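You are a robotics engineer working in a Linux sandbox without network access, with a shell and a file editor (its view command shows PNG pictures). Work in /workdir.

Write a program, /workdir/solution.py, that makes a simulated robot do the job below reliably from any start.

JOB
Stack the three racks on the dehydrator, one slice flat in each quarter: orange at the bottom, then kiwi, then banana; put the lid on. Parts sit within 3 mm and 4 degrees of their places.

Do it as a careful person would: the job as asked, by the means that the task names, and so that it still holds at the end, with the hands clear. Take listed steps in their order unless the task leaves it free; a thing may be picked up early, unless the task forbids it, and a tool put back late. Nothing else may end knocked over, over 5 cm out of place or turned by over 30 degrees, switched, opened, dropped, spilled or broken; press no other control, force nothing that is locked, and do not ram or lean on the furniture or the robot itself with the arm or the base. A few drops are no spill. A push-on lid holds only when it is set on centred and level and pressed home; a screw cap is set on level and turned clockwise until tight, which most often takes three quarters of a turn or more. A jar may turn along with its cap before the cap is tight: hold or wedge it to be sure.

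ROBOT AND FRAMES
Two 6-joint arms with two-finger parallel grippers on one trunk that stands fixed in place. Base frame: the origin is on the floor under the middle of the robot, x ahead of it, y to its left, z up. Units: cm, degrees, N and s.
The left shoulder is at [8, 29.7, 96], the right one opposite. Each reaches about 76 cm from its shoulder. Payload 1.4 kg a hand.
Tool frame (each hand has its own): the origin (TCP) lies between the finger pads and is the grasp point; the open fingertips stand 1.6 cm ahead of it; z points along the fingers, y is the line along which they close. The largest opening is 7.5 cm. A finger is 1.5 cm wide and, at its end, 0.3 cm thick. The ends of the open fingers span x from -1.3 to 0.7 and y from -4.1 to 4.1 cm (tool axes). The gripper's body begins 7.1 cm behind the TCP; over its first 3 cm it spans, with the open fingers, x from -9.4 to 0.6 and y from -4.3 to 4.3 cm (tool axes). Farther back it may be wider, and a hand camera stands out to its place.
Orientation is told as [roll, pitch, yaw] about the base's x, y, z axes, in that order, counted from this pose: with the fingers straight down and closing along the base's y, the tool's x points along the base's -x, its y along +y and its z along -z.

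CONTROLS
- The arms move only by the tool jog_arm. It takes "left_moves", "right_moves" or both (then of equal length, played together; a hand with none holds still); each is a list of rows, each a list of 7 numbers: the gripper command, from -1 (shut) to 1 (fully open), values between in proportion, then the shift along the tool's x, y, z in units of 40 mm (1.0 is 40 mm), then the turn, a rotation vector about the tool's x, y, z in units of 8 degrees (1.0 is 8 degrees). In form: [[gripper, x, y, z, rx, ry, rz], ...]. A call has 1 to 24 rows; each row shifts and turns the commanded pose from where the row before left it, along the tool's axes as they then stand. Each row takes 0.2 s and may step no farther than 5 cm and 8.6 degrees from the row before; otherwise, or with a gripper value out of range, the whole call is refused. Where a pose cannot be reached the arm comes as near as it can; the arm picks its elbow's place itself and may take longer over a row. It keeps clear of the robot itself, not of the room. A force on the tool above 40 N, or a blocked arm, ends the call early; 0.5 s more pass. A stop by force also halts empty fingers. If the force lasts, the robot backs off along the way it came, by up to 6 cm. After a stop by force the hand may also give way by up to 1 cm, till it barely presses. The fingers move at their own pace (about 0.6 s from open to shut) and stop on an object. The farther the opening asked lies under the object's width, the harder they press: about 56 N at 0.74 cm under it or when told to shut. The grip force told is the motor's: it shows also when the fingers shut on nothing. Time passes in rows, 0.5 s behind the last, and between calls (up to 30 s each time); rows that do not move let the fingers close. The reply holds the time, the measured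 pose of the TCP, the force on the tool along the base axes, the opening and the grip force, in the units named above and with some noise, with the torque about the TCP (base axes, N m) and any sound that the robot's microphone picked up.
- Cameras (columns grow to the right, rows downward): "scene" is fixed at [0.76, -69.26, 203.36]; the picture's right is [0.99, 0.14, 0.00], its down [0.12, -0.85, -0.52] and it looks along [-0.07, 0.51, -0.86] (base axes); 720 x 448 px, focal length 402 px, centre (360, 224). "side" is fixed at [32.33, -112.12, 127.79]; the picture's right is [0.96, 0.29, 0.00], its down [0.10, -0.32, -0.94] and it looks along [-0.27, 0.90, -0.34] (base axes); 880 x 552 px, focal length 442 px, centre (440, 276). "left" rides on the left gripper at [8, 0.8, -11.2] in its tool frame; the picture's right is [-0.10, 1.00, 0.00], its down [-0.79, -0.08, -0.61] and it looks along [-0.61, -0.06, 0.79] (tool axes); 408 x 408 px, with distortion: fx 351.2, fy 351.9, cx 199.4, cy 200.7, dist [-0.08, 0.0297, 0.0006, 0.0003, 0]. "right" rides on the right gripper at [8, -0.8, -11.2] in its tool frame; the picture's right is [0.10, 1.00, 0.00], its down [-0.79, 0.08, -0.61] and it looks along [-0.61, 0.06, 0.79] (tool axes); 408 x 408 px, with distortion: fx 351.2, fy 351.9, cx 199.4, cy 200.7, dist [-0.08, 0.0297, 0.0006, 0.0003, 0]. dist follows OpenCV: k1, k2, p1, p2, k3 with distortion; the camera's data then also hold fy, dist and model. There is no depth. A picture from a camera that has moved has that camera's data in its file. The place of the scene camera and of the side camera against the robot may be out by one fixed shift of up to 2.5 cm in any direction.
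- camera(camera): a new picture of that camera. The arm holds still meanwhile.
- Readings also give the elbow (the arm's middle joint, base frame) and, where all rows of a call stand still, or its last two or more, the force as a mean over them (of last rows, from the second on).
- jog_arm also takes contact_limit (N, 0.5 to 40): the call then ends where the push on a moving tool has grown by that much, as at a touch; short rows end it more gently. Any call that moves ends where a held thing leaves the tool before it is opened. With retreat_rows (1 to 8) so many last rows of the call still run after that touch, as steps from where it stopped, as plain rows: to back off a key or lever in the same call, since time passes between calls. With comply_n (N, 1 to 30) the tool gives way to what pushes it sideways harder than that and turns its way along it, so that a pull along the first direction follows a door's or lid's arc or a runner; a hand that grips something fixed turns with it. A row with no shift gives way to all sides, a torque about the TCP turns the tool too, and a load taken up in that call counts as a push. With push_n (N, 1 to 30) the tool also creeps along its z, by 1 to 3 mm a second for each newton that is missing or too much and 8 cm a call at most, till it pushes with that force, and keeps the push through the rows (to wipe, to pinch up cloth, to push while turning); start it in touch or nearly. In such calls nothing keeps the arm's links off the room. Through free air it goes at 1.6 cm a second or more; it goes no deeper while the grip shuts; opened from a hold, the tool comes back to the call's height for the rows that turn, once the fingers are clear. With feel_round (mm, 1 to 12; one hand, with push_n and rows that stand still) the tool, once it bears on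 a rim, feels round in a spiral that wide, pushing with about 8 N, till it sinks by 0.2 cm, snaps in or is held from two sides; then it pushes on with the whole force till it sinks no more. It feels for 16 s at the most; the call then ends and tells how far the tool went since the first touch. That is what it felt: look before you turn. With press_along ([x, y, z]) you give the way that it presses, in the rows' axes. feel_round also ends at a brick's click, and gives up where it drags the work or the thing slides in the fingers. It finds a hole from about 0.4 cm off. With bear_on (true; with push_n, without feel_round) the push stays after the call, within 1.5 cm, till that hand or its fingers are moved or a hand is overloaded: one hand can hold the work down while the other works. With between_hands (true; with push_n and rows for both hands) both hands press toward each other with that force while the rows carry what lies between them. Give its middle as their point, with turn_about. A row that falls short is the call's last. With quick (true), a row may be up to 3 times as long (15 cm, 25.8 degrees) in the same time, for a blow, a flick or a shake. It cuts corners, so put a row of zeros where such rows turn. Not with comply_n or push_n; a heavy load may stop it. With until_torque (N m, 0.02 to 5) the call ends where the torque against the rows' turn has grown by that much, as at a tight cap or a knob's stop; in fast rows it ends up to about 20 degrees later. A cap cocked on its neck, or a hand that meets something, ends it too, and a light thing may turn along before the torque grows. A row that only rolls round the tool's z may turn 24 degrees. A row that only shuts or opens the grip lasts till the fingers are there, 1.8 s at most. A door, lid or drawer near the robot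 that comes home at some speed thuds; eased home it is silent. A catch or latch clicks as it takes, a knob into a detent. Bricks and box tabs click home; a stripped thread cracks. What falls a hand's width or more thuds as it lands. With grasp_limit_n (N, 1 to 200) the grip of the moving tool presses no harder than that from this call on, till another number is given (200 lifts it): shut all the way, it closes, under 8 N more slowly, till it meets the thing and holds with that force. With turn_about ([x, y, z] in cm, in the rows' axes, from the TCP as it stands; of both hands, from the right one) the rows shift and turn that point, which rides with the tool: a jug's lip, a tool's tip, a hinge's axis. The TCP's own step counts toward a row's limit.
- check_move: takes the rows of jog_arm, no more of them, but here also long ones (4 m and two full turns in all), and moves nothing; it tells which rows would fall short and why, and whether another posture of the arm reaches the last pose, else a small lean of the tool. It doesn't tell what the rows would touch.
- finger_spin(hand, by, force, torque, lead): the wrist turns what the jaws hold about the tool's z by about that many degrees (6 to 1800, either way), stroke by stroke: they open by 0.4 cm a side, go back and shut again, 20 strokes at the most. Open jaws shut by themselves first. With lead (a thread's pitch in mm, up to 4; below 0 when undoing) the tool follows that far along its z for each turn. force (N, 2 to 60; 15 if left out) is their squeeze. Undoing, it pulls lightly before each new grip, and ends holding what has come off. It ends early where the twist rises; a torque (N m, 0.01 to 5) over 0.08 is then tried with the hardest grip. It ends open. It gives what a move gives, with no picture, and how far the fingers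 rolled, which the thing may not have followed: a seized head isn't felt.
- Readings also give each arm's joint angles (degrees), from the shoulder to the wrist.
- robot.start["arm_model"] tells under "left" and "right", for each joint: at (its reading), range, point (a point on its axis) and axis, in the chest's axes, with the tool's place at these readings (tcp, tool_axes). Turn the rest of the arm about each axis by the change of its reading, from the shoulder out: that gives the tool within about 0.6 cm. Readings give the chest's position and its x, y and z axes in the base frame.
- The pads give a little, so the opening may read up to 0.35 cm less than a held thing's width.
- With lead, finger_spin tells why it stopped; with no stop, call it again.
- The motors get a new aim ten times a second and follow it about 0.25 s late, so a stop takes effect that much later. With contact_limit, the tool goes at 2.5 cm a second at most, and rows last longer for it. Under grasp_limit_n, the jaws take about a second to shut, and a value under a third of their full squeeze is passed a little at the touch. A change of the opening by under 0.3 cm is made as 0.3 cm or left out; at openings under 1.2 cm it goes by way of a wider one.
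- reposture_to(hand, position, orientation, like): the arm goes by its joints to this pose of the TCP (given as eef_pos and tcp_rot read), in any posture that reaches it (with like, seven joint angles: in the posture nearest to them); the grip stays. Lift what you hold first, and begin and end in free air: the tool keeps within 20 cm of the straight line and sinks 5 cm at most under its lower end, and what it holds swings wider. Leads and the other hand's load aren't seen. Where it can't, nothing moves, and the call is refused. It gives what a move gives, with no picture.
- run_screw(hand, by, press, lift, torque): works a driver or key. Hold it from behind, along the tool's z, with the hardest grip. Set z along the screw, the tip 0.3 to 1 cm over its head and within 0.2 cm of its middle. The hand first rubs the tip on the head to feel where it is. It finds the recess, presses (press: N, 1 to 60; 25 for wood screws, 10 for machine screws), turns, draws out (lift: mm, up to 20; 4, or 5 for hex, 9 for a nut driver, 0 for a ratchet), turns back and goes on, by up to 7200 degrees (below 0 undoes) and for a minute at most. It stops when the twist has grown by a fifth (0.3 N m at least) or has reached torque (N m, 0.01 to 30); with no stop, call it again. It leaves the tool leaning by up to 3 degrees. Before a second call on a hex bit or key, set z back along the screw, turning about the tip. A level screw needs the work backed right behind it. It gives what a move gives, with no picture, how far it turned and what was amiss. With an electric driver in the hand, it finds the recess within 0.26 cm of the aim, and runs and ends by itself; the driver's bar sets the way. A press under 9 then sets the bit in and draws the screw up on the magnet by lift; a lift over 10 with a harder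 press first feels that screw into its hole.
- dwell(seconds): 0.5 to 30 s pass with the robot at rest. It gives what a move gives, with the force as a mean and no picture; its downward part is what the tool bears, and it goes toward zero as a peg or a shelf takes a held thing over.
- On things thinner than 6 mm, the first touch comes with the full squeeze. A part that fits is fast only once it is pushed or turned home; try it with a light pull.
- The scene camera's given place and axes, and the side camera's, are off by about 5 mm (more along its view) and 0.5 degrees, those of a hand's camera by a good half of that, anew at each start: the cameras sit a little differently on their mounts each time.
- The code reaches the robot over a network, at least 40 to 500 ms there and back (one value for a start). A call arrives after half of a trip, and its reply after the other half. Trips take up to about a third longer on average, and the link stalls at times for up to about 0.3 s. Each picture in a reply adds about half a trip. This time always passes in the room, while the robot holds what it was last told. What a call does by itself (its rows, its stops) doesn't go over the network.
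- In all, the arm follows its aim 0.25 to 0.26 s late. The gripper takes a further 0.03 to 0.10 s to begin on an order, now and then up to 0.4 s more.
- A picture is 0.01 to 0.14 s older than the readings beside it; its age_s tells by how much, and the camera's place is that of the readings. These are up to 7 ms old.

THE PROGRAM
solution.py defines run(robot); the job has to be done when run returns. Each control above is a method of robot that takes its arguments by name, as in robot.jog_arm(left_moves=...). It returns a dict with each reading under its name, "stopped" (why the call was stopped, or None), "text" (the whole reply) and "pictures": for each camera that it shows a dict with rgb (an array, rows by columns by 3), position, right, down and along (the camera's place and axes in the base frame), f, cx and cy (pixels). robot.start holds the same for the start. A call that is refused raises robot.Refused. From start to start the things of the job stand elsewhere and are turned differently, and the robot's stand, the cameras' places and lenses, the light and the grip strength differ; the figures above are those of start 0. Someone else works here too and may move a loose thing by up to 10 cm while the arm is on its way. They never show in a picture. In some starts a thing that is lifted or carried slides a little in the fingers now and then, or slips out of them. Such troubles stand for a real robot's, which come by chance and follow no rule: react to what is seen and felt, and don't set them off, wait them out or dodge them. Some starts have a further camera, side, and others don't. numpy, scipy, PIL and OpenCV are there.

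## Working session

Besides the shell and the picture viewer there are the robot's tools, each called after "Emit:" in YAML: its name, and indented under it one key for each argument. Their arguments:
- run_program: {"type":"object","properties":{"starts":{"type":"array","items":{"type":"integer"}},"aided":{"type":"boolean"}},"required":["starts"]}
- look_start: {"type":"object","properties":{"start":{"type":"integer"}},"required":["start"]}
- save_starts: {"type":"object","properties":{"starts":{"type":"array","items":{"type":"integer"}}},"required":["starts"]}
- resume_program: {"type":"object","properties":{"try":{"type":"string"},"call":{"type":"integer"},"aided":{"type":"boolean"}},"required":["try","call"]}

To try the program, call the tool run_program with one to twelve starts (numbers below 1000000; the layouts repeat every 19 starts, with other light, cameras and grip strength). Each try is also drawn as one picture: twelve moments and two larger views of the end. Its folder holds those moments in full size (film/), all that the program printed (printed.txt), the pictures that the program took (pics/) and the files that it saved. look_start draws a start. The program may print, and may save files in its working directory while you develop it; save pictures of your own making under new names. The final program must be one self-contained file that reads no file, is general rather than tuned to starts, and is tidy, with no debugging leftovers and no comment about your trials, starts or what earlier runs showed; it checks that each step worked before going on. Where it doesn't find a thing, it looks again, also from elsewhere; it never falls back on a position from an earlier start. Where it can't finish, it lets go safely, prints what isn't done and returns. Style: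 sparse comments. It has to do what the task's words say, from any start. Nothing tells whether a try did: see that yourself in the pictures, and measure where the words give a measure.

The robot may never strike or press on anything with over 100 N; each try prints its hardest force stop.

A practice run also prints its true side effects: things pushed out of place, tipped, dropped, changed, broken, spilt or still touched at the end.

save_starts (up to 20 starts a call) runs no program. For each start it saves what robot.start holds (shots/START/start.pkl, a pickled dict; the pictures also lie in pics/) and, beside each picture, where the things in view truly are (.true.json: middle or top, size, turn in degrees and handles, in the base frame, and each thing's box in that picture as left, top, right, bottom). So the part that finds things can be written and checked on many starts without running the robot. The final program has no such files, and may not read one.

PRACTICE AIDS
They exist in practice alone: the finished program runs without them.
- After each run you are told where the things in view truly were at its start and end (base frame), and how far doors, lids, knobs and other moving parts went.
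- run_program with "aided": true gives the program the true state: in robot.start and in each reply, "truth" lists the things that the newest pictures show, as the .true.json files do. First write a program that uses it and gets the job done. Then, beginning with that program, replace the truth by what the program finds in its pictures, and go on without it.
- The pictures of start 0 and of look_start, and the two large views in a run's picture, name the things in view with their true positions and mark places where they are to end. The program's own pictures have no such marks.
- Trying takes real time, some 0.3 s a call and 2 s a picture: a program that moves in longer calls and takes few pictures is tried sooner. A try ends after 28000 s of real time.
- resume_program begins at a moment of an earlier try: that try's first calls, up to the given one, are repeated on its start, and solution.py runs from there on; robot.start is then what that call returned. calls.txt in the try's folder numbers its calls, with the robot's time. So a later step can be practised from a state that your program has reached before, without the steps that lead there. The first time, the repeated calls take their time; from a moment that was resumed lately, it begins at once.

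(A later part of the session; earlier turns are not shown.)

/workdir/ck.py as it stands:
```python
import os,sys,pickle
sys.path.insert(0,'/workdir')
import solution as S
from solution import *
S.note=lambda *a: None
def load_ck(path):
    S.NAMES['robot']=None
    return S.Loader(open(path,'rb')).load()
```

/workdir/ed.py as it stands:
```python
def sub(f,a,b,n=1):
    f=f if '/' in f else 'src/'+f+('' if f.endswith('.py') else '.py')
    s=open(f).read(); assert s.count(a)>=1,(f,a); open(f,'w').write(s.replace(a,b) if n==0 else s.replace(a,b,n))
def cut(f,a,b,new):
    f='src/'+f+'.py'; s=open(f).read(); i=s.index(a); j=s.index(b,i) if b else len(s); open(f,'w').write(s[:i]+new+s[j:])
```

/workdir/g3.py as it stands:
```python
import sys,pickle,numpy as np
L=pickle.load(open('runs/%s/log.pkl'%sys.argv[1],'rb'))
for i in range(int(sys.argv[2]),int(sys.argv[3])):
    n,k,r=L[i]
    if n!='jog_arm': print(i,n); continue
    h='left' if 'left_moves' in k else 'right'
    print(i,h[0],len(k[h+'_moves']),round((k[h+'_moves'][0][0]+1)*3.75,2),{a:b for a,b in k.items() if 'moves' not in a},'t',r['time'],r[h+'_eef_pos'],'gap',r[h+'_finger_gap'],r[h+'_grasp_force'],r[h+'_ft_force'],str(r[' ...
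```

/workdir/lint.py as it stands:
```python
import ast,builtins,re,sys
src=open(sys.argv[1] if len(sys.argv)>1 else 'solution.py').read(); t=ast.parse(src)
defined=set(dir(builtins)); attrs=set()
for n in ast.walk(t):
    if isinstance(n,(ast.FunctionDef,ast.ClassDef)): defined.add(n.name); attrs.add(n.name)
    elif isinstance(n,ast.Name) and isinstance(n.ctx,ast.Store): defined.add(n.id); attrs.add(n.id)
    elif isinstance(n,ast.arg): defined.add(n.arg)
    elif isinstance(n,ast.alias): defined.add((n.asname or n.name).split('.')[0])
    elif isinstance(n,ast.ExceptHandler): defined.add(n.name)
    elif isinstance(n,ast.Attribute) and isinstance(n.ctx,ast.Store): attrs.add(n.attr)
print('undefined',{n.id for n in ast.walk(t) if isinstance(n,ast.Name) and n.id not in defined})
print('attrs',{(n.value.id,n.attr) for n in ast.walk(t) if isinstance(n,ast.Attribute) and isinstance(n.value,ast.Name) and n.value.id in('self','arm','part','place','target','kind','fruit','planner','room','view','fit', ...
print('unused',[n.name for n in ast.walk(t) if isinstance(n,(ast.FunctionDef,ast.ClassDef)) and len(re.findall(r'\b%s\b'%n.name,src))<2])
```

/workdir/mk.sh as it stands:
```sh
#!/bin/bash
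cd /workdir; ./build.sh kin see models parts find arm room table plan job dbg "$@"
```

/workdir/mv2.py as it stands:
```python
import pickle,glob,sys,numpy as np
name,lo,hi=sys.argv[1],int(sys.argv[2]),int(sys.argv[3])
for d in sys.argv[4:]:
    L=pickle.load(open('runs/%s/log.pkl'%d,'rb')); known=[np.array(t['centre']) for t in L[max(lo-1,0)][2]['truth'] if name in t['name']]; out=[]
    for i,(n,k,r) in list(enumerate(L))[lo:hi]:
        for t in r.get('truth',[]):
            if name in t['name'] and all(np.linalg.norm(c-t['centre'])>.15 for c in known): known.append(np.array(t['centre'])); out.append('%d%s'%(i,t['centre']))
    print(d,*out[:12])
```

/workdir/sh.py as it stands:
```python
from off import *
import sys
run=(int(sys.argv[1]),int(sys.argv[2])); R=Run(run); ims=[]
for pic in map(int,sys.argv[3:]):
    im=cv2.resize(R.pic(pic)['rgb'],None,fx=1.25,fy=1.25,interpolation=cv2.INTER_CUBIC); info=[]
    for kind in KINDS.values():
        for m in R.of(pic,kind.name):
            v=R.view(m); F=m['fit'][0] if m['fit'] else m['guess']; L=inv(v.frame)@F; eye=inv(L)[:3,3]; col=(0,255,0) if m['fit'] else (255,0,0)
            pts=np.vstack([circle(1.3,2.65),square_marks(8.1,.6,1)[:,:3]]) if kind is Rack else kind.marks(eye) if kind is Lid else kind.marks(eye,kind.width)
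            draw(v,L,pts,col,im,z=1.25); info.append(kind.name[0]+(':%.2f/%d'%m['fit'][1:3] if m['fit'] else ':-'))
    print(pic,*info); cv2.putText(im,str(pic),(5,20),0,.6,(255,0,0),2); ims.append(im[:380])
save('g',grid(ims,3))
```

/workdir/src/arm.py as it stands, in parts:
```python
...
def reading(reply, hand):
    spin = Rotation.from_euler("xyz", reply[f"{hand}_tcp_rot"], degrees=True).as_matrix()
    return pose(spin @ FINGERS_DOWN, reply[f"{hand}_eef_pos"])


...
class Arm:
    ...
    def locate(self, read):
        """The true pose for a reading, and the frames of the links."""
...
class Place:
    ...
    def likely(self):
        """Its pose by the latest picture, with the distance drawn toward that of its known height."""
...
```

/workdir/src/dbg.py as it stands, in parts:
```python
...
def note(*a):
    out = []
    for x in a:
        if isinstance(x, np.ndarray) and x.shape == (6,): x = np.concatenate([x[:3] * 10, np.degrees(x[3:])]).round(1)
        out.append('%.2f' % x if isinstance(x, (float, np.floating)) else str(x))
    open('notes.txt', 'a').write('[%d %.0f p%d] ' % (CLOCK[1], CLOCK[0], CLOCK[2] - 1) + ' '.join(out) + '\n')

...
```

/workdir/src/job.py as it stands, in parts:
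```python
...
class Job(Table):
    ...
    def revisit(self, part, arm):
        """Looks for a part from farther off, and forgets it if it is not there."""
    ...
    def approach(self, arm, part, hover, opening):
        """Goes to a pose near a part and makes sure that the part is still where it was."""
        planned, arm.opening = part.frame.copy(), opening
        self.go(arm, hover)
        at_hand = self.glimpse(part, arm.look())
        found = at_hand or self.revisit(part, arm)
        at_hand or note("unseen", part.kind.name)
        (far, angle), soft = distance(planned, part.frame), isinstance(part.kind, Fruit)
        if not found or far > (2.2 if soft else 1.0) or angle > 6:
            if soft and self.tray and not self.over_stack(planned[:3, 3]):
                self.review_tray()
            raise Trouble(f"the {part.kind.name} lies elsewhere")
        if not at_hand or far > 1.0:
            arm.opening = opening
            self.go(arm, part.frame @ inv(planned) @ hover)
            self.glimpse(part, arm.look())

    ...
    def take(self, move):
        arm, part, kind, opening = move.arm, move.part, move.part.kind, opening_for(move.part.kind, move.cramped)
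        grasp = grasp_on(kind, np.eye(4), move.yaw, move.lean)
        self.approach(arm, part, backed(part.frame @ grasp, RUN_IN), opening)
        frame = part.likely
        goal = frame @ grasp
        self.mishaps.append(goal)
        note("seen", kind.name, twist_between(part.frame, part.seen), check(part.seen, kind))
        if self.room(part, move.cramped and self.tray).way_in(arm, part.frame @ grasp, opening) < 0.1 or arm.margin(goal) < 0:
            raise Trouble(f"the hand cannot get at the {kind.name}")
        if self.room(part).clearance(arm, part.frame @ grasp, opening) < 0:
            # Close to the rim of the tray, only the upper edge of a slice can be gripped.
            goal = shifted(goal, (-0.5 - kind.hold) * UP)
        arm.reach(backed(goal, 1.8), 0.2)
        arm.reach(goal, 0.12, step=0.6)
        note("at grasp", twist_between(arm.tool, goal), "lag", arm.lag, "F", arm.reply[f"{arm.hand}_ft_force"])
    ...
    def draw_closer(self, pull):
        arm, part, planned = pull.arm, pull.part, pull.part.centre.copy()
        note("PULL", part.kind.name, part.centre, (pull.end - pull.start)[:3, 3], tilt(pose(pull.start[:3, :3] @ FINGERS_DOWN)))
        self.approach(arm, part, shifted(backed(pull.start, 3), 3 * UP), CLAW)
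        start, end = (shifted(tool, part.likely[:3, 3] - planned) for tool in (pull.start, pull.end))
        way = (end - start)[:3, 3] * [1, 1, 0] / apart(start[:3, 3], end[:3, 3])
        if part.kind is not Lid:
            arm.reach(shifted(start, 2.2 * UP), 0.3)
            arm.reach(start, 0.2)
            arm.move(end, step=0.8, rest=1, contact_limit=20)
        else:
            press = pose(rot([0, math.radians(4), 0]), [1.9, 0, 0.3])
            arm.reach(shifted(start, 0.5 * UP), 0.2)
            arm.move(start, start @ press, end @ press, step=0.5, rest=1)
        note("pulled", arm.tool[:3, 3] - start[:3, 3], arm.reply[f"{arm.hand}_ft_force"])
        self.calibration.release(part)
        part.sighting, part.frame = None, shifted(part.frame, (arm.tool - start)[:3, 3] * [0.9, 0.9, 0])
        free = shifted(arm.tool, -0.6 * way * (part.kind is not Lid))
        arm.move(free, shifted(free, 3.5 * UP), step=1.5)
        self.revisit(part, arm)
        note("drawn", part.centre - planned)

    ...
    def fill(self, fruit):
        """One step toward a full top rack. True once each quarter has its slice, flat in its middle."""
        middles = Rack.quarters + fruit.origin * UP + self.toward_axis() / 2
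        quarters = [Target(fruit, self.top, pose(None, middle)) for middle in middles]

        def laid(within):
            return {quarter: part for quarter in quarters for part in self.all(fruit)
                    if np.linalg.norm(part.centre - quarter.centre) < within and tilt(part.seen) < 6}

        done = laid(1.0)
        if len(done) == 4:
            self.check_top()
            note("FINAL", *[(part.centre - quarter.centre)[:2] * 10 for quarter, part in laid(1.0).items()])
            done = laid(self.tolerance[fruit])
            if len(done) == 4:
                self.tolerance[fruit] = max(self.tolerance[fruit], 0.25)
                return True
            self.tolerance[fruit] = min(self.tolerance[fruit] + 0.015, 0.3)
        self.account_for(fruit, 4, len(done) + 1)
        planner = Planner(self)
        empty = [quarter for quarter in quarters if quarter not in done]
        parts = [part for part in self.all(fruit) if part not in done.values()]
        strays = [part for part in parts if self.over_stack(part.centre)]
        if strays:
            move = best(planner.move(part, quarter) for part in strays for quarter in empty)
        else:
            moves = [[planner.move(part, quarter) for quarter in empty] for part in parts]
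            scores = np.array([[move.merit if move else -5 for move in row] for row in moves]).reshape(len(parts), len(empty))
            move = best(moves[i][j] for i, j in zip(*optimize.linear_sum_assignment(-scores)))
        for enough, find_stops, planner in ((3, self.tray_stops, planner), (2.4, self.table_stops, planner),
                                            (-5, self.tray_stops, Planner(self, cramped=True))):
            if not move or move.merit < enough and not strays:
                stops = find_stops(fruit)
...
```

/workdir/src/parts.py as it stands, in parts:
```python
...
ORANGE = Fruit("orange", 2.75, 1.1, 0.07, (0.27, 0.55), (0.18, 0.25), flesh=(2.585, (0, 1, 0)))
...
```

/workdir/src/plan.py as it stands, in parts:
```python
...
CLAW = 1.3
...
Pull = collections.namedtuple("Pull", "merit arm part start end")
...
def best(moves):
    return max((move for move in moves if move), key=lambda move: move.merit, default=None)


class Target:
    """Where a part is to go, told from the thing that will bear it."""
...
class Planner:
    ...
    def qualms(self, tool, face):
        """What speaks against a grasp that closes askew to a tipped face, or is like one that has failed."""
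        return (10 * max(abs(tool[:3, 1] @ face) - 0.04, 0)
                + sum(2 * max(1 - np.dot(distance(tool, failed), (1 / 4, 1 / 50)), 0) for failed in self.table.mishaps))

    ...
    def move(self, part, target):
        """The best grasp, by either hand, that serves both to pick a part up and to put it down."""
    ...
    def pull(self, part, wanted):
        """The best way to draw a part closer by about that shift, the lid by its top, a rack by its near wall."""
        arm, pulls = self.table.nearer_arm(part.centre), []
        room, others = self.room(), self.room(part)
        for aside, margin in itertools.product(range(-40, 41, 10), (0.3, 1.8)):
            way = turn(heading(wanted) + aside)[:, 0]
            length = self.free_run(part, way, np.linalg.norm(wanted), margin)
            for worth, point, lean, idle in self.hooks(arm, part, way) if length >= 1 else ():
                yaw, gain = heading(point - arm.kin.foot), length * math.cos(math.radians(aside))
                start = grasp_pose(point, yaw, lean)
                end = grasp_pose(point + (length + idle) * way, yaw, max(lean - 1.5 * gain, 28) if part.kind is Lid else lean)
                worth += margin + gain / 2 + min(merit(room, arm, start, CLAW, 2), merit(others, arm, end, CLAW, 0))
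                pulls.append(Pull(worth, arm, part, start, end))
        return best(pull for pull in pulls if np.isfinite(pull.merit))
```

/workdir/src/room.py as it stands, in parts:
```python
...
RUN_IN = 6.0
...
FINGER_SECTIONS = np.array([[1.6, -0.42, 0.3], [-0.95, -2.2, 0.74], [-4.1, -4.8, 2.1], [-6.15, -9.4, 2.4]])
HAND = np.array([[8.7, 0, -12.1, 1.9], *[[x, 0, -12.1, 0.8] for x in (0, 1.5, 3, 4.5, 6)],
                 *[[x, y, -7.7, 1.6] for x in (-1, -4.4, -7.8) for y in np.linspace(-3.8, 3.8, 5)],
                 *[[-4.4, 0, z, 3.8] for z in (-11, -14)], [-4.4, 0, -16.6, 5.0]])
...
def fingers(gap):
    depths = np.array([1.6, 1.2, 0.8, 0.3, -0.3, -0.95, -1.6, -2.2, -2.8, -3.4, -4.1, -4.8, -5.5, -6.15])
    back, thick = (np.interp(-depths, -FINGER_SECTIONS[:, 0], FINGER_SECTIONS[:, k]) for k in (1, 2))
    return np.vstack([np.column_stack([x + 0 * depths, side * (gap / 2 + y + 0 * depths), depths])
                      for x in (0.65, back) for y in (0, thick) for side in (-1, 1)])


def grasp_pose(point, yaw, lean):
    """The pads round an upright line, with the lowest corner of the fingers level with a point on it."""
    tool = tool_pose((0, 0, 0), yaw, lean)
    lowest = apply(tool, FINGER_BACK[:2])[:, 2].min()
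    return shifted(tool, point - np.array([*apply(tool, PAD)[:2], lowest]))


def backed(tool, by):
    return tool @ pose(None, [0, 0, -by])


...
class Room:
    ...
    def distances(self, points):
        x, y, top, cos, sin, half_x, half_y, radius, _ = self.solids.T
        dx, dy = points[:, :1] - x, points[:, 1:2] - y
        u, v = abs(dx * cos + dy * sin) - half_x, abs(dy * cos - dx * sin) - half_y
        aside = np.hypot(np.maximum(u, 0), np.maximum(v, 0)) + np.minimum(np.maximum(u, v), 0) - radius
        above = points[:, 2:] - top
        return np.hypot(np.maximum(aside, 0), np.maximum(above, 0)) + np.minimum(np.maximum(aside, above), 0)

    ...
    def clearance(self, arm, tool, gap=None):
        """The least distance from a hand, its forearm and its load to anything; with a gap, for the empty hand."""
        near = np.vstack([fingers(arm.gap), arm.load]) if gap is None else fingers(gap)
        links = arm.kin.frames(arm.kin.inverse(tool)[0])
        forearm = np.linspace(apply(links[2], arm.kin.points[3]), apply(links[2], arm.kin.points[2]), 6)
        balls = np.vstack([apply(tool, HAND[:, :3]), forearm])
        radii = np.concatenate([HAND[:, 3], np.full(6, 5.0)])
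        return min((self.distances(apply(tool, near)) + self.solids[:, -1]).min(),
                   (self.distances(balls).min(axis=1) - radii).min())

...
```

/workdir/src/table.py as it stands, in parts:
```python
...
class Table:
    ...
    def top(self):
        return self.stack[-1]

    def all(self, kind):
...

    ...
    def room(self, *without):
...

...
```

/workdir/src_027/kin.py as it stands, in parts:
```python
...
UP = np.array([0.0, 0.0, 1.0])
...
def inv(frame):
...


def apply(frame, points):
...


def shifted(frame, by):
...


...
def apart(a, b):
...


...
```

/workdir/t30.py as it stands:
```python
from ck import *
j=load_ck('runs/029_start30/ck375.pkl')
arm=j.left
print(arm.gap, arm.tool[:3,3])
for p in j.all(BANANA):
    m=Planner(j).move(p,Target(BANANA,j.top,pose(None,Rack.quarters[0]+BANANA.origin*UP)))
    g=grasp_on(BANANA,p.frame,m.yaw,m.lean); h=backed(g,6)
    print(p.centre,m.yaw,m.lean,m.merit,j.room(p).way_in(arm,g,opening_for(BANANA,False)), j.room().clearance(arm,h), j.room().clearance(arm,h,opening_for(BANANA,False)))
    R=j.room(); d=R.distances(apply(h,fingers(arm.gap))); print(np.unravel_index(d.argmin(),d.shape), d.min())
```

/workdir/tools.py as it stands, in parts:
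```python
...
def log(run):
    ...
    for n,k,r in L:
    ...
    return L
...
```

```bash
cd /workdir && python3 sh.py 29 51 76 77 78 79 && cat src/parts.py
```

```text
76 r:1.00/208 k:1.00/35 b:1.00/32
77 r:0.98/126 k:1.00/35
78 r:1.00/130 k:1.00/35
79 r:1.00/85 k:1.00/48


# ---------------------------------------------------------------- the parts and how each is measured

HALF = 9.0


def block(half_x, half_y, top, x=0.0, y=0.0, radius=0.0, floor=False):
    """An upright solid with a rounded rectangle for its outline. The fingertips may come close to a floor."""
    return [x, y, half_x, half_y, radius, top, floor]


def fence(half_x, half_y, thickness, top):
    t = thickness / 2
    return [solid for s in (-1, 1) for solid in (block(t, half_y, top, x=s * (half_x - t)),
                                                  block(half_x, t, top, y=s * (half_y - t)))]


def hue(rgb):
    logs = np.log(rgb + 0.01)
    return logs[..., :2] - logs[..., 1:]


def tone(rgb):
    rgb = np.maximum(rgb, 0)
    return np.concatenate([hue(rgb), 0.5 * np.log(rgb[..., 1:2] + 0.01)], axis=-1)


def in_sight(points, eye, walls=None, post=None):
    """Which floor points neither a square wall (half, height) nor a central post (radius, height) hides."""
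    flat = points[:, :2]
    run = (eye[:2] - flat) / max(eye[2], 0.1)
    seen = np.ones(len(points), bool)
    if walls:
        seen &= np.abs(flat + run * walls[1]).max(axis=1) < walls[0]
    if post:
        for height in np.linspace(0, post[1], 9):
            seen &= np.linalg.norm(flat + run * height, axis=1) > post[0]
    return seen


class Base:
    """Its origin is the middle of the dark plate."""

    name, origin, top, period, pattern = "dehydrator", 7.33, 1.17, 90, 8.8
    solids = [block(HALF, HALF, 0, floor=True), *fence(HALF, HALF, 0.4, top)]

    @staticmethod
    def shade(x, y):
        return np.where(np.maximum(abs(x), abs(y)) < 7.5, 0.3, 1.0)

    @staticmethod
    def marks(eye, rings, outline=False):
        rows = [marks(circle(1.4 + 0.762 * k, 0, 12 + 3 * k), circle(1, 0, 12 + 3 * k), LINE, 0.37) for k in range(rings)]
        rows = np.vstack(rows + outline * [square_marks(7.5, 0, 1)])
        return rows[in_sight(rows, eye, walls=(8.55, 1.17))]

    @staticmethod
    def lock(view, local):
        """Moves a pose on to the middle of the rings, and to the distance that their size tells."""
        grid, grain = view.grain(local, np.arange(-80, 81) * 0.1, 4)
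        best = -math.inf, local
        for scale in np.geomspace(0.62, 1.6, 25):
            out = np.linalg.norm(grid[28:-28, 28:-28], axis=-1) / scale
            score = correlate(grain, -np.cos(2 * math.pi * (out - 1.4) / 0.762) * (abs(out - 2.16) < 1.14)) / scale ** 2
            if score.max() > best[0]:
                best = score.max(), pose(local[:3, :3], apply(local, grid.reshape(-1, 3)[score.argmax()]) / scale)
        return best[1]

    @classmethod
    def measure(cls, view, guess):
        fit = Fit(view, cls.lock(view, inv(view.frame) @ guess), 3, 6)
        for count in (2, 3, 4, 6, 8):
            fit.refine(cls.marks(fit.eye, count), 5, limit=0.3)
        edge = np.array([square_marks(half, 0, 1, span=7)[:, :3] for half in (7.3, 7.7)])
        yaws = np.arange(-15, 15.1, 0.5)
        yaw = yaws[view.darkness(np.array([apply(fit.local @ pose(turn(yaw)), edge) for yaw in yaws])).argmax()]
        fit = Fit(view, fit.local @ pose(turn(yaw)), 3, 6)
        for reach in (4, 2, 1.5):
            fit.refine(cls.marks(fit.eye, 8, outline=True), reach, limit=0.3)
        return fit if fit.share > 0.7 and fit.count > 80 else None

    @staticmethod
    def cast(fit):
        """The colour of white in this picture, judged by the slate-grey plate."""
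        plate = np.vstack([circle(radius, 0, 30) for radius in np.arange(0.5, 7, 0.15)])
        colour = fit.view.colours(apply(fit.frame, plate)).mean(axis=0) / [0.975, 1, 1.067]
        return (colour / colour[1]).astype(np.float32)


class Rack:
    """Its origin is the middle of the top of the floor."""

    name, origin, top, period, pattern = "rack", 0.4, 3.6, 90, 6.8
    post, pitch = (1.3, 2.65), 0.7
    width, spare, ease, bite, squeeze, hold = 2.6, 2.9, 0.6, 1.3, 30, 0.6
    quarters = square_grid([-4.38, 4.38])
    lattice = square_grid(np.arange(-10.5, 11) * pitch)
    solids = [block(HALF, HALF, 0, floor=True), *fence(HALF, HALF, 0.4, top), *fence(HALF, HALF, 0.9, 0.6),
              block(HALF, 0.13, 0.4), block(0.13, HALF, 0.4), block(0, 0, post[1], radius=post[0])]

    @staticmethod
    def shade(x, y):
        return np.where((np.hypot(x, y) < 1.5) | (np.minimum(abs(x), abs(y)) < 0.25), 0.6, 1.0)

    @classmethod
    def holes(cls, eye):
        points = cls.lattice
        seen = in_sight(points, eye, walls=(7.8, 0.7), post=(1.6, 3.0))
        run = (eye[:2] - points[:, :2]) / max(eye[2], 0.1)
        for height in (0, 0.25, 0.5):
            seen &= np.abs(points[:, :2] + run * height).min(axis=1) > 0.33
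        return points[seen]

    @staticmethod
    def marks(holes):
        return np.vstack([marks(holes, across, LINE, 0.33) for across in np.eye(3)[:2]])

    @classmethod
    def lock(cls, view, local):
        """Moves a pose on to the lattice of holes where that shows best; its origin then lies in that patch."""
        grid, grain = view.grain(local, np.arange(-56, 57) * cls.pitch / 4, 2)
        best = -1, local
        for yaw in range(-9, 10, 3):
            angles = np.moveaxis(grid @ turn(yaw), -1, 0)[:2] * 2 * math.pi / cls.pitch
            waves = np.array([smooth(grain * np.cos(a), 7) + 1j * smooth(grain * np.sin(a), 7) for a in angles])
            strength = abs(waves).min(axis=0)
            i, j = np.unravel_index(strength.argmax(), strength.shape)
            if strength[i, j] > best[0]:
                crossing = np.angle(waves[:, i, j]) + 2 * math.pi * np.round(angles[:, i, j] / (2 * math.pi))
                best = strength[i, j], local @ pose(turn(yaw)) @ pose(None, [*crossing * cls.pitch / (2 * math.pi), 0])
        return best

    @classmethod
    def centred(cls, view, local, expected):
        """Shifts a pose by whole holes to where the ribs, the hub and the frame show best."""
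        shifts = square_grid(np.arange(-11, 12) * cls.pitch)

        def contrast(dark, beside, *bounds):
            return view.darkness(apply(local, shifts[:, None, None] + np.stack([dark, *beside])), *bounds)

        ribs = fourfold(marks([[k * cls.pitch, 0, 0.2] for k in range(3, 12)], [0.0, 1.0, 0.0]))
        score = contrast(ribs[:, :3], [ribs[:, :3] * [1, 1, 0] + side * cls.pitch * ribs[:, 3:6] for side in (-1, 1)])
        ring = circle(1, 0, 36)
        ring[:, 2] = np.where(ring @ inv(local)[:3, 3] < cls.post[0], cls.post[1], 0)
        score += contrast(ring, [ring * [radius, radius, 1] for radius in (1.45, 1.6, 1.75, 1.9)])
        edge = square_marks(8.1, 0.6, 1, span=7, count=41)
        score += contrast(edge[:, :3] - edge[:, 3:6] / 4, [edge[:, :3] + edge[:, 3:6] / 4]) / 4
        # Shadows can pass for ribs, but not for the crisp edges of the frame and the hub.
        score = 0.4 * score + contrast(ring * [1.22, 1.22, 1], [ring * [1.38, 1.38, 1]], 0, 0.2)
        score += contrast(edge[::2, :3] - 0.08 * edge[::2, 3:6], [edge[::2, :3] + 0.08 * edge[::2, 3:6]], -0.2, 0.2)
        score += 1.5 * (np.linalg.norm((shifts - apply(inv(local), expected))[:, :2], axis=1) < 0.3)
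        return score.max(), local @ pose(None, shifts[score.argmax()])

    @classmethod
    def measure(cls, view, guess):
        strength, local = cls.lock(view, inv(view.frame) @ guess)
        if strength < 0.008:
            return None
        fit = Fit(view, local, 1, 4)
        for radius in (1.8, 2.6, 3.6, 5, 7):
            fit.refine(cls.marks(cls.lattice[np.linalg.norm(cls.lattice, axis=1) < radius]), 5, limit=0.3)
        likeness, local = cls.centred(view, fit.local, apply(inv(view.frame), guess[:3, 3]))
        fit = Fit(view, local, 1, 4)
        for reach in (4, 3, 2):
            fit.refine(cls.marks(cls.holes(fit.eye)), reach, limit=0.3)
        fit.lead = strength, likeness
        return fit if likeness > 7.5 and fit.share > 0.6 and fit.count > 60 else None


class Lid:
    """Its origin is the middle of the top of the plate."""

    name, origin, top, period, pattern = "lid", 1.45, 0.0, 30, 7.5
    post, inner, outer = (1.46, 2.4), 3.18, 6.65
    width, spare, ease, bite, squeeze, hold = 2.92, 2.6, 0.6, 1.5, 30, 0.8
    solids = [block(HALF, HALF, 0, floor=True), block(0, 0, post[1], radius=post[0])]

    @classmethod
    def shade(cls, x, y):
        out = np.hypot(x, y)
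        aside = out * np.radians(abs(wrap(np.degrees(np.arctan2(y, x)), 30)))
        return np.select([out < 1.5, (out > cls.inner) & (out < cls.outer) & (aside < 0.16)], [0.7, 0.5], 1.0)

    @classmethod
    def marks(cls, eye):
        rows = []
        for out in circle(1, 0, 12):
            rows.append(marks(np.outer(np.linspace(cls.inner + 0.4, cls.outer - 0.4, 6), out), np.cross(UP, out), LINE, 0.3))
            rows += [marks(out * cls.inner, -out, EDGE), marks(out * cls.outer, out, EDGE)]
        rows = np.vstack(rows)
        return rows[in_sight(rows, eye, post=(1.9, 2.6))]

    @classmethod
    def measure(cls, view, guess):
        fit = Fit(view, inv(view.frame) @ guess, 1.5, 4)
        for reach in (14, 8, 5, 3, 2):
            fit.refine(cls.marks(fit.eye), reach, limit=0.9, faint=0.08)
        if fit.share < 0.7 or fit.count < 30:
            return None

        def outline(degrees):
            bands = np.array([square_marks(half, 0, 1, span=8, count=33)[:, :3] for half in (8.5, 10.2)])
            spots = view.pixels(apply(fit.local @ pose(turn(degrees)), bands))
            inside, outside = tone(view.sample(view.rgb, spots) / 255)
            steps = (outside - inside)[view.sample(view.free, spots).all(axis=0)]
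            return np.linalg.norm(steps.sum(axis=0)) / (len(steps) + 10)

        fit.lead = [outline(d) for d in (0, 30, -30)]
        return fit.turned(max((0, 30, -30), key=lambda degrees: outline(degrees) * (1 if degrees else 1.5)))


class Tray:
    """Its origin lies on the table under its middle."""

    name, origin, floor, top = "tray", 0.0, 0.5, 1.3
    half = np.array([15.6, 11.1])
    solids = [block(*half, floor, floor=True), *fence(*half, 0.7, top)]

    @staticmethod
    def colour(rgb):
        red, green = np.moveaxis(hue(rgb), -1, 0)
        return (red < -0.09) & (green < -0.05)

    @classmethod
    def marks(cls, eye):
        """The outline: the foot of the walls that face the eye and the top of the others."""
        rows = square_marks(1, 0, -1, span=0.8, count=25)
        rows[:, :2] *= cls.half
        rows[:, 2] = np.where(np.sum((eye - rows[:, :3]) * rows[:, 3:6], axis=1) < 0, 0.3, cls.top)
        return rows

    @classmethod
    def measure(cls, view, guess):
        blueness = 100 - 60 * hue(smooth(view.rgb, 0.7) / 255 + 0.03).sum(axis=2)
        fit = Fit(view.tinted(blueness), inv(view.frame) @ guess, [0.3, 0.3, 0.01], [0.02, 0.02, 0.3])
        for reach in (18, 9, 4):
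            fit.refine(cls.marks(fit.eye), reach, limit=1.2, uneven=0.08)
        return fit if fit.share > 0.5 and fit.count >= 8 else None


class Fruit:
    """A kind of slice. Its origin is the middle of the upper face."""

    spare = 1.1

    def __init__(self, name, radius, thickness, ease, hue, leeway, flesh=None):
        self.name, self.radius, self.origin, self.flesh = name, radius, thickness, flesh
        self.width, self.ease, self.hold = 2 * radius, ease, 0.5 - thickness
        self.hue, self.leeway = np.array(hue), np.array(leeway)
        self.solids = [block(0, 0, 0, radius=radius)]

    def marks(self, eye, gap):
        """The edge of the flesh inside the peel, or else the outline of the whole slice."""
        out = circle(1, 0, 48)
        rim = out * [1, gap / self.width, 1]
        if self.flesh:
            return marks(self.flesh[0] * rim, -out)
        return marks(self.radius * rim - np.outer(out @ eye > self.radius, (self.origin - 0.1) * UP), -out, BORDER)

    def measure(self, view, guess, gap=None):
        """With a gap, the slice is held: squashed along its y, and free to swing about it."""
        if self.flesh:
            view = view.tinted(np.maximum(view.rgb @ np.float32(self.flesh[1]), 0))
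        else:
            view = view.tinted(100 + tone(smooth(view.rgb, 0.7) / 255 + 0.06) * np.float32([100, 100, 30]))

        def fitted(rise, sway):
            fit = Fit(view, inv(view.frame) @ guess, [1, 1, rise], [*sway, 0.5])
            for reach, limit in ((14, 0.7), (8, 0.4), (5, 0.25), (4, 0.2)):
                fit.refine(self.marks(fit.eye, gap or self.width), reach, limit=limit, faint=0.03, uneven=0.03 * self.radius)
            return fit

        fit = fitted(0.4, (0.5, 4 if gap else 0.5))
        if 0.3 < fit.share < 0.75 and np.linalg.norm(fit.eye) < 30:
            tipped = fitted(1.0, (15, 15))
            fit = tipped if tipped.share > max(fit.share + 0.15, 0.8) and tipped.count >= 30 else fit
        return fit if fit.share > 0.65 and fit.count >= 16 else None


ORANGE = Fruit("orange", 2.75, 1.1, 0.07, (0.27, 0.55), (0.18, 0.25), flesh=(2.585, (0, 1, 0)))
KIWI = Fruit("kiwi", 2.3, 1.1, -0.03, (-0.22, 0.85), (0.15, 0.42), flesh=(2.18, (-0.6, 1.6, -0.8)))
BANANA = Fruit("banana", 1.65, 1.3, 0.05, (0.03, 0.18), (0.12, 0.2))
FRUITS = (ORANGE, KIWI, BANANA)
```

View /workdir/v/g.png

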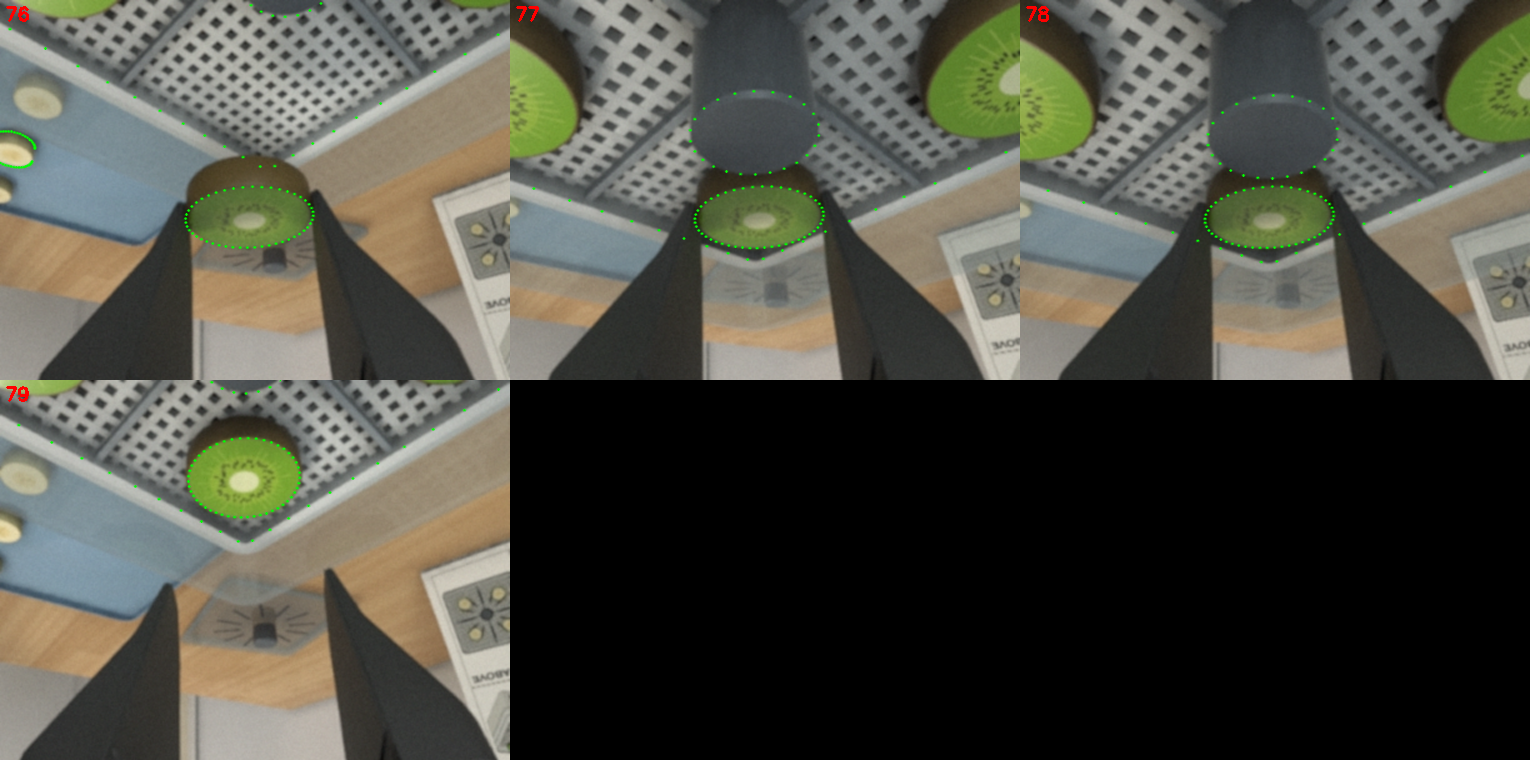

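```bash
cd /workdir && python3 g3.py 029_start41 154 176 | cut -c1-220; python3 mv2.py orange 150 176 029_start41 | tail -5 | cut -c1-200;  python3 sh.py 29 41 41 42 43 44 102 104
```

```text
154 r 2 5.37 {'contact_limit': 8} t 359.2 [40.69, 20.6, 77.88] gap 5.3 1.3 [-0.9, -1.1, -0.7] None
155 r 1 6.1 {} t 360.5 [40.74, 20.75, 78.01] gap 6.08 0.0 [0.6, -0.1, 0.8] None
156 r 5 6.1 {} t 362.4 [40.81, 20.81, 83.02] gap 6.08 0.0 [0.0, 0.5, -1.4] None
157 camera
158 r 5 7.5 {'grasp_limit_n': 200} t 365.5 [37.95, 18.03, 82.62] gap 7.49 0.0 [-1.2, -2.3, -0.6] None
159 camera
160 r 24 7.5 {'grasp_limit_n': 200} t 373.7 [48.72, -26.52, 94.24] gap 7.49 0.0 [2.2, -0.2, 0.2] None
161 r 21 7.5 {'grasp_limit_n': 200} t 378.9 [23.79, -51.15, 98.4] gap 7.49 0.0 [-0.4, -1.3, 1.5] None
162 l 19 6.6 {'grasp_limit_n': 200} t 383.6 [37.81, 18.54, 81.4] gap 6.59 0.1 [0.2, 0.0, 1.1] None
163 camera
164 l 5 6.6 {'contact_limit': 8} t 387.6 [40.83, 19.67, 77.9] gap 6.59 0.0 [-1.0, -0.2, 0.3] None
165 l 2 6.6 {'contact_limit': 8} t 388.9 [40.98, 19.57, 77.92] gap 6.59 0.1 [-1.0, 0.5, 1.1] None
166 l 4 6.6 {'contact_limit': 8} t 391.0 [42.02, 19.61, 76.7] gap 6.55 0.2 [-4.0, 2.6, 4.2] stopped in row 4 (left hand): the force on the tool changed by as much as was asked; the commanded pose now li
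167 l 2 6.6 {'contact_limit': 14} t 392.5 [42.02, 19.6, 76.67] gap 6.55 0.1 [-6.3, 2.9, 6.7] stopped in row 2 (left hand): the force on the tool changed by as much as was asked; the commanded pose now li
168 l 3 6.6 {} t 394.0 [42.02, 19.6, 76.67] gap 6.55 0.0 [-6.7, 2.8, 6.3] None
169 l 1 6.6 {} t 395.1 [40.95, 19.59, 77.72] gap 6.59 0.0 [-1.2, 0.9, -1.4] None
170 l 1 6.6 {} t 396.2 [40.93, 19.62, 80.55] gap 6.59 0.1 [0.4, 0.2, -0.6] None
171 l 5 6.6 {'grasp_limit_n': 200} t 399.5 [39.21, 20.53, 81.47] gap 6.59 0.0 [0.4, -1.1, -1.0] None
172 camera
173 l 4 6.6 {'contact_limit': 8} t 403.4 [41.03, 20.46, 77.89] gap 6.59 0.0 [-1.0, 0.2, 0.2] None
174 l 2 6.6 {'contact_limit': 8} t 404.7 [41.17, 20.27, 77.87] gap 6.59 0.2 [-0.9, 0.9, 1.3] None
175 l 4 6.6 {'contact_limit': 8} t 406.5 [42.12, 20.09, 76.41] gap 6.59 0.1 [-1.1, 0.0, -0.4] None
029_start41 150[42.5, 20.1, 78.5] 151[42.8, 20.2, 78.8] 152[42.7, 20.0, 75.1] 153[42.7, 20.0, 74.7] 155[42.8, 20.2, 74.5]
41 o:- o:- b:-
42 o:0.88/42
43 o:- o:1.00/48 b:-
44 o:- o:1.00/48 b:-
102 b:- b:-
104 b:-
```

View /workdir/v/g.png

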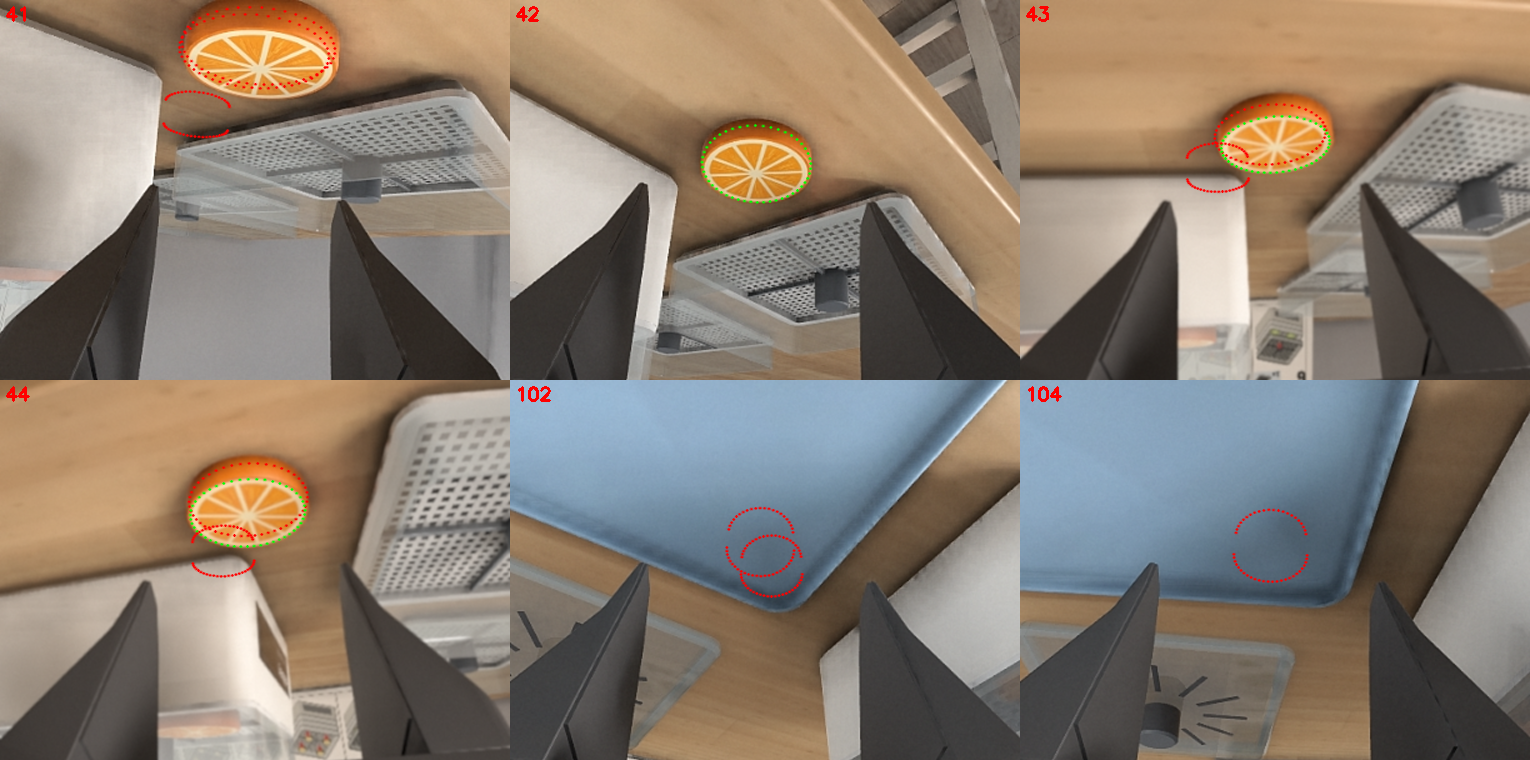

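```bash
cd /workdir && cat > t41.py <<'E'
from ck import *
j=load_ck('runs/029_start41/ck170.pkl')
arm=j.left; g=j.mishaps[-1]
p=min(j.all(ORANGE),key=lambda p:apart(p.centre,g[:3,3]))
R=j.room(p)
for by in (0,.3,.6,1,2,4): 
    t=backed(g,by); d=R.distances(apply(t,HAND[:,:3]))-HAND[:,3:]; print(by,R.clearance(arm,t,6.6),np.unravel_index(d.argmin(),d.shape),d.min(), apply(t,HAND[0,:3]))
print(j.top.centre,j.top.yaw,j.height,p.centre,p.likely[:3,3])
E
python3 t41.py; awk -F'[][ ]' '$2>=470 && $2<=560' runs/029_start41/notes.txt | cut -c1-150 | grep -E "MOVE|TROUBLE|forget|unseen|FINAL|laid"
```

```text
0 0.5914830412863246 (np.int64(16), np.int64(3)) 1.1529736248405968 [27.67 17.39 81.34]
0.3 0.7639353771607078 (np.int64(16), np.int64(3)) 1.4292677112771366 [27.5  17.36 81.58]
0.6 0.9645300172616259 (np.int64(16), np.int64(3)) 1.7092828679179477 [27.33 17.33 81.83]
1 1.2915979412057783 (np.int64(16), np.int64(3)) 2.086958046650332 [27.09 17.29 82.15]
2 2.2117694487618387 (np.int64(16), np.int64(3)) 3.04525102834596 [26.52 17.19 82.96]
4 3.137771441568125 (np.int64(16), np.int64(3)) 4.992227008623242 [25.36 16.98 84.58]
[55.13  9.36 82.44] -2.0466141906238478 74.23664297259765 [42.34 19.98 75.64] [42.25 19.96 75.59]
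[477 1004 p100] laid [ 0.93 -0.48  0.25] true (array([-4.48,  4.42]), 0, 0.4) 1
[477 1004 p100] MOVE banana right 3.96 lean 40 [56.06 -8.5  76.42] to [50.67  5.23 90.46]  True
[484 1025 p102] forget banana [57.68 -6.91 75.66]
[488 1033 p104] unseen banana
[494 1044 p107] TROUBLE the banana lies elsewhere
[494 1044 p107] MOVE banana right 6.35 lean 20 [ 40.28 -32.46  76.16] to [43.52 -9.13 76.16] cramped False
[512 1084 p110] laid [ 5.39 -5.8   0.  ] true (array([-19.3 ,  11.06]), 0, -7.3) 0
[512 1084 p110] MOVE banana left 7.36 lean 28 [44.15 -9.59 76.16] to [50.67  5.23 90.46]  True
[540 1140 p115] laid [-0.69  0.01  0.25] true (array([4.53, 4.28]), 0, 0.4) 1
[544 1146 p117] FINAL [ 1.31 -0.73] [-0.51  0.05] [0.47 0.54] [ 2.14 -0.08]
[544 1146 p117] MOVE banana left 7.20 lean 20 [51.19 13.88 90.48] to [50.97 13.89 90.45]  True
```

```bash
cd /workdir && cat > e4.py <<'E'
from ed import *
sub('room','''    return np.vstack([np.column_stack([x + 0 * depths, side * (gap / 2 + y + 0 * depths), depths])
                      for x in (0.65, back) for y in (0, thick) for side in (-1, 1)])''',
'''    edges = (0, 0), (1, 0), (0, 1), (0.25, 1), (0.5, 1), (0.75, 1), (1, 1)
    return np.vstack([np.column_stack([0.65 + x * (back - 0.65), side * (gap / 2 + y * thick), depths])
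                      for x, y in edges for side in (-1, 1)])''')
sub('room','np.vstack([fingers(arm.gap), arm.load])','np.vstack([fingers(arm.opening), arm.load])')
sub('job','''        self.approach(arm, part, backed(part.frame @ grasp, RUN_IN), opening)
        frame = part.likely
        goal = frame @ grasp
        self.mishaps.append(goal)
''','''        self.mishaps.append(part.frame @ grasp)
        self.approach(arm, part, backed(part.frame @ grasp, RUN_IN), opening)
        frame = part.likely
        goal = frame @ grasp
''')
sub('job','''        self.approach(arm, part, shifted(backed(pull.start, 3), 3 * UP), CLAW)
''','''        self.mishaps.append(pull.start)
        self.approach(arm, part, shifted(backed(pull.start, 3), 3 * UP), CLAW)
''')
sub('job','''        self.revisit(part, arm)
        note("drawn", part.centre - planned)
''','''        if self.revisit(part, arm) and apart(planned, part.centre) > 1:
            self.mishaps.pop()
        note("drawn", part.centre - planned)
''')
sub('plan','''                pulls.append(Pull(worth, arm, part, start, end))''','''                pulls.append(Pull(worth - self.qualms(start, UP), arm, part, start, end))''')
sub('job','''        done = laid(1.0)
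        if len(done) == 4:''','''        def anew(part, quarter):
            """A slice that is laid again tends to err as before, so it is aimed a little the other way."""
            miss = apply(inv(quarter.frame), part.centre) * [1, 1, 0]
            return Target(fruit, self.top, shifted(quarter.local, -0.35 * miss * (np.linalg.norm(miss) < 0.35)))

        done = laid(1.0)
        if len(done) == 4:''')
sub('job','best(planner.move(part, quarter) for part in strays for quarter in empty)','best(planner.move(part, anew(part, quarter)) for part in strays for quarter in empty)')
E
cp -r src src_029; python3 e4.py && ./mk.sh && python3 lint.py; python3 t41.py | head -3; python3 t30.py | tail -2
```

```text
2272 ../solution.py
undefined set()
attrs {('kind', 'astype')}
unused ['__getattr__', 'persistent_id', 'persistent_load']
0 0.5914830412863246 (np.int64(16), np.int64(3)) 1.1529736248405968 [27.67 17.39 81.34]
0.3 0.7639353771607078 (np.int64(16), np.int64(3)) 1.4292677112771366 [27.5  17.36 81.58]
0.6 0.9645300172616259 (np.int64(16), np.int64(3)) 1.7092828679179477 [27.33 17.33 81.83]
[22.99 -0.6  75.94] 290 8 7.757410691938971 1.0037838217046966 1.3437135203867925 1.3437135203867925
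(np.int64(69), np.int64(1)) -0.10811157872743493
```

```bash
cd /workdir && cat >> t41.py <<'E'
from tools import log
L=log((29,41))
for k in (164,165,166,167,168,169): print(k,L[k][2]['left_ft_force'],L[k][2]['left_ft_torque'])
r=L[168][2]; t=arm.locate(reading(r,'left'))[0]; F=np.array(r['left_ft_force']); T=np.array(r['left_ft_torque'])*100
r0=np.cross(F,T)/F.dot(F)
for s in (0,4,8,12): print(t[:3,3]+r0+s*F/np.linalg.norm(F), apply(inv(t),t[:3,3]+r0+s*F/np.linalg.norm(F)))
P=fingers(6.6); d=R.distances(apply(t,P))+R.solids[:,-1]; i,k=np.unravel_index(d.argmin(),d.shape); print(d.min(),P[i],apply(t,P[i]),R.solids[k])
c=apply(j.top.frame,[[-9,9,z] for z in (3.6,2,0,-2,-4,-6)]); print(c, apply(inv(t),c))
E
python3 t41.py | tail -24
```

```text
4 3.137771441568125 (np.int64(16), np.int64(3)) 4.992227008623242 [25.36 16.98 84.58]
[55.13  9.36 82.44] -2.0466141906238478 74.23664297259765 [42.34 19.98 75.64] [42.25 19.96 75.59]
164 [-1.0, -0.2, 0.3] [-0.01, -0.01, 0.01]
165 [-1.0, 0.5, 1.1] [0.0, 0.01, 0.0]
166 [-4.0, 2.6, 4.2] [-0.41, -0.64, -0.16]
167 [-6.3, 2.9, 6.7] [-0.56, -0.92, -0.22]
168 [-6.7, 2.8, 6.3] [-0.56, -0.94, -0.2]
169 [-1.2, 0.9, -1.4] [0.0, -0.01, -0.01]
[47.37 14.46 85.41] [-8.89 -6.2  -4.04]
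[44.58 15.63 88.03] [-8.37 -4.59 -7.67]
[41.8  16.79 90.65] [ -7.84  -2.98 -11.29]
[39.01 17.96 93.27] [ -7.32  -1.37 -14.91]
0.6432579428225493 [-7.94 -5.6  -5.5 ] [45.67 14.78 86.03] [46.33  9.67 86.04  1.   -0.04  0.2   9.    0.    0.  ]
[[46.45 18.68 86.04]
 [46.45 18.68 84.44]
 [46.45 18.68 82.44]
 [46.45 18.68 80.44]
 [46.45 18.68 78.44]
 [46.45 18.68 76.44]] [[-9.11 -1.9  -4.68]
 [-8.17 -1.89 -3.38]
 [-7.   -1.88 -1.76]
 [-5.83 -1.88 -0.14]
 [-4.65 -1.87  1.47]
 [-3.48 -1.86  3.09]]
```

```bash
cd /workdir && cat > e5.py <<'E'
from ed import *
cut('room','    depths = np.array([1.6, 1.2','def grasp_pose','''    points = []
    for across, outer, count in ((0, 0, 5), (1, 0, 9), (0, 1, 5), (1 / 3, 1, 3), (2 / 3, 1, 4), (1, 1, 11)):
        depth, back, thick = np.linspace(FINGER_SECTIONS[:-1], FINGER_SECTIONS[1:], count).reshape(-1, 3).T
        points += [np.column_stack([0.65 + across * (back - 0.65), side * (gap / 2 + outer * thick), depth]) for side in (-1, 1)]
    return np.unique(np.vstack(points), axis=0)


''')
E
cat ed.py; python3 e5.py && sed -n 10,26p src/room.py && ./mk.sh && python3 t41.py | sed -n '1p;18p'
```

```text
def sub(f,a,b,n=1):
    f=f if '/' in f else 'src/'+f+('' if f.endswith('.py') else '.py')
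    s=open(f).read(); assert s.count(a)>=1,(f,a); open(f,'w').write(s.replace(a,b) if n==0 else s.replace(a,b,n))
def cut(f,a,b,new):
    f='src/'+f+'.py'; s=open(f).read(); i=s.index(a); j=s.index(b,i) if b else len(s); open(f,'w').write(s[:i]+new+s[j:])
                 *[[-4.4, 0, z, 3.8] for z in (-11, -14)], [-4.4, 0, -16.6, 5.0]])


def fingers(gap):
    points = []
    for across, outer, count in ((0, 0, 5), (1, 0, 9), (0, 1, 5), (1 / 3, 1, 3), (2 / 3, 1, 4), (1, 1, 11)):
        depth, back, thick = np.linspace(FINGER_SECTIONS[:-1], FINGER_SECTIONS[1:], count).reshape(-1, 3).T
        points += [np.column_stack([0.65 + across * (back - 0.65), side * (gap / 2 + outer * thick), depth]) for side in (-1, 1)]
    return np.unique(np.vstack(points), axis=0)


def grasp_pose(point, yaw, lean):
    """The pads round an upright line, with the lowest corner of the fingers level with a point on it."""
    tool = tool_pose((0, 0, 0), yaw, lean)
    lowest = apply(tool, FINGER_BACK[:2])[:, 2].min()
    return shifted(tool, point - np.array([*apply(tool, PAD)[:2], lowest]))
2272 ../solution.py
0 0.3917509122590144 (np.int64(16), np.int64(3)) 1.1529736248405968 [27.67 17.39 81.34]
0.6035805702699367 [-8.02 -5.61 -5.54] [45.71 14.78 86.1 ] [46.33  9.67 86.04  1.   -0.04  0.2   9.    0.    0.  ]
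```

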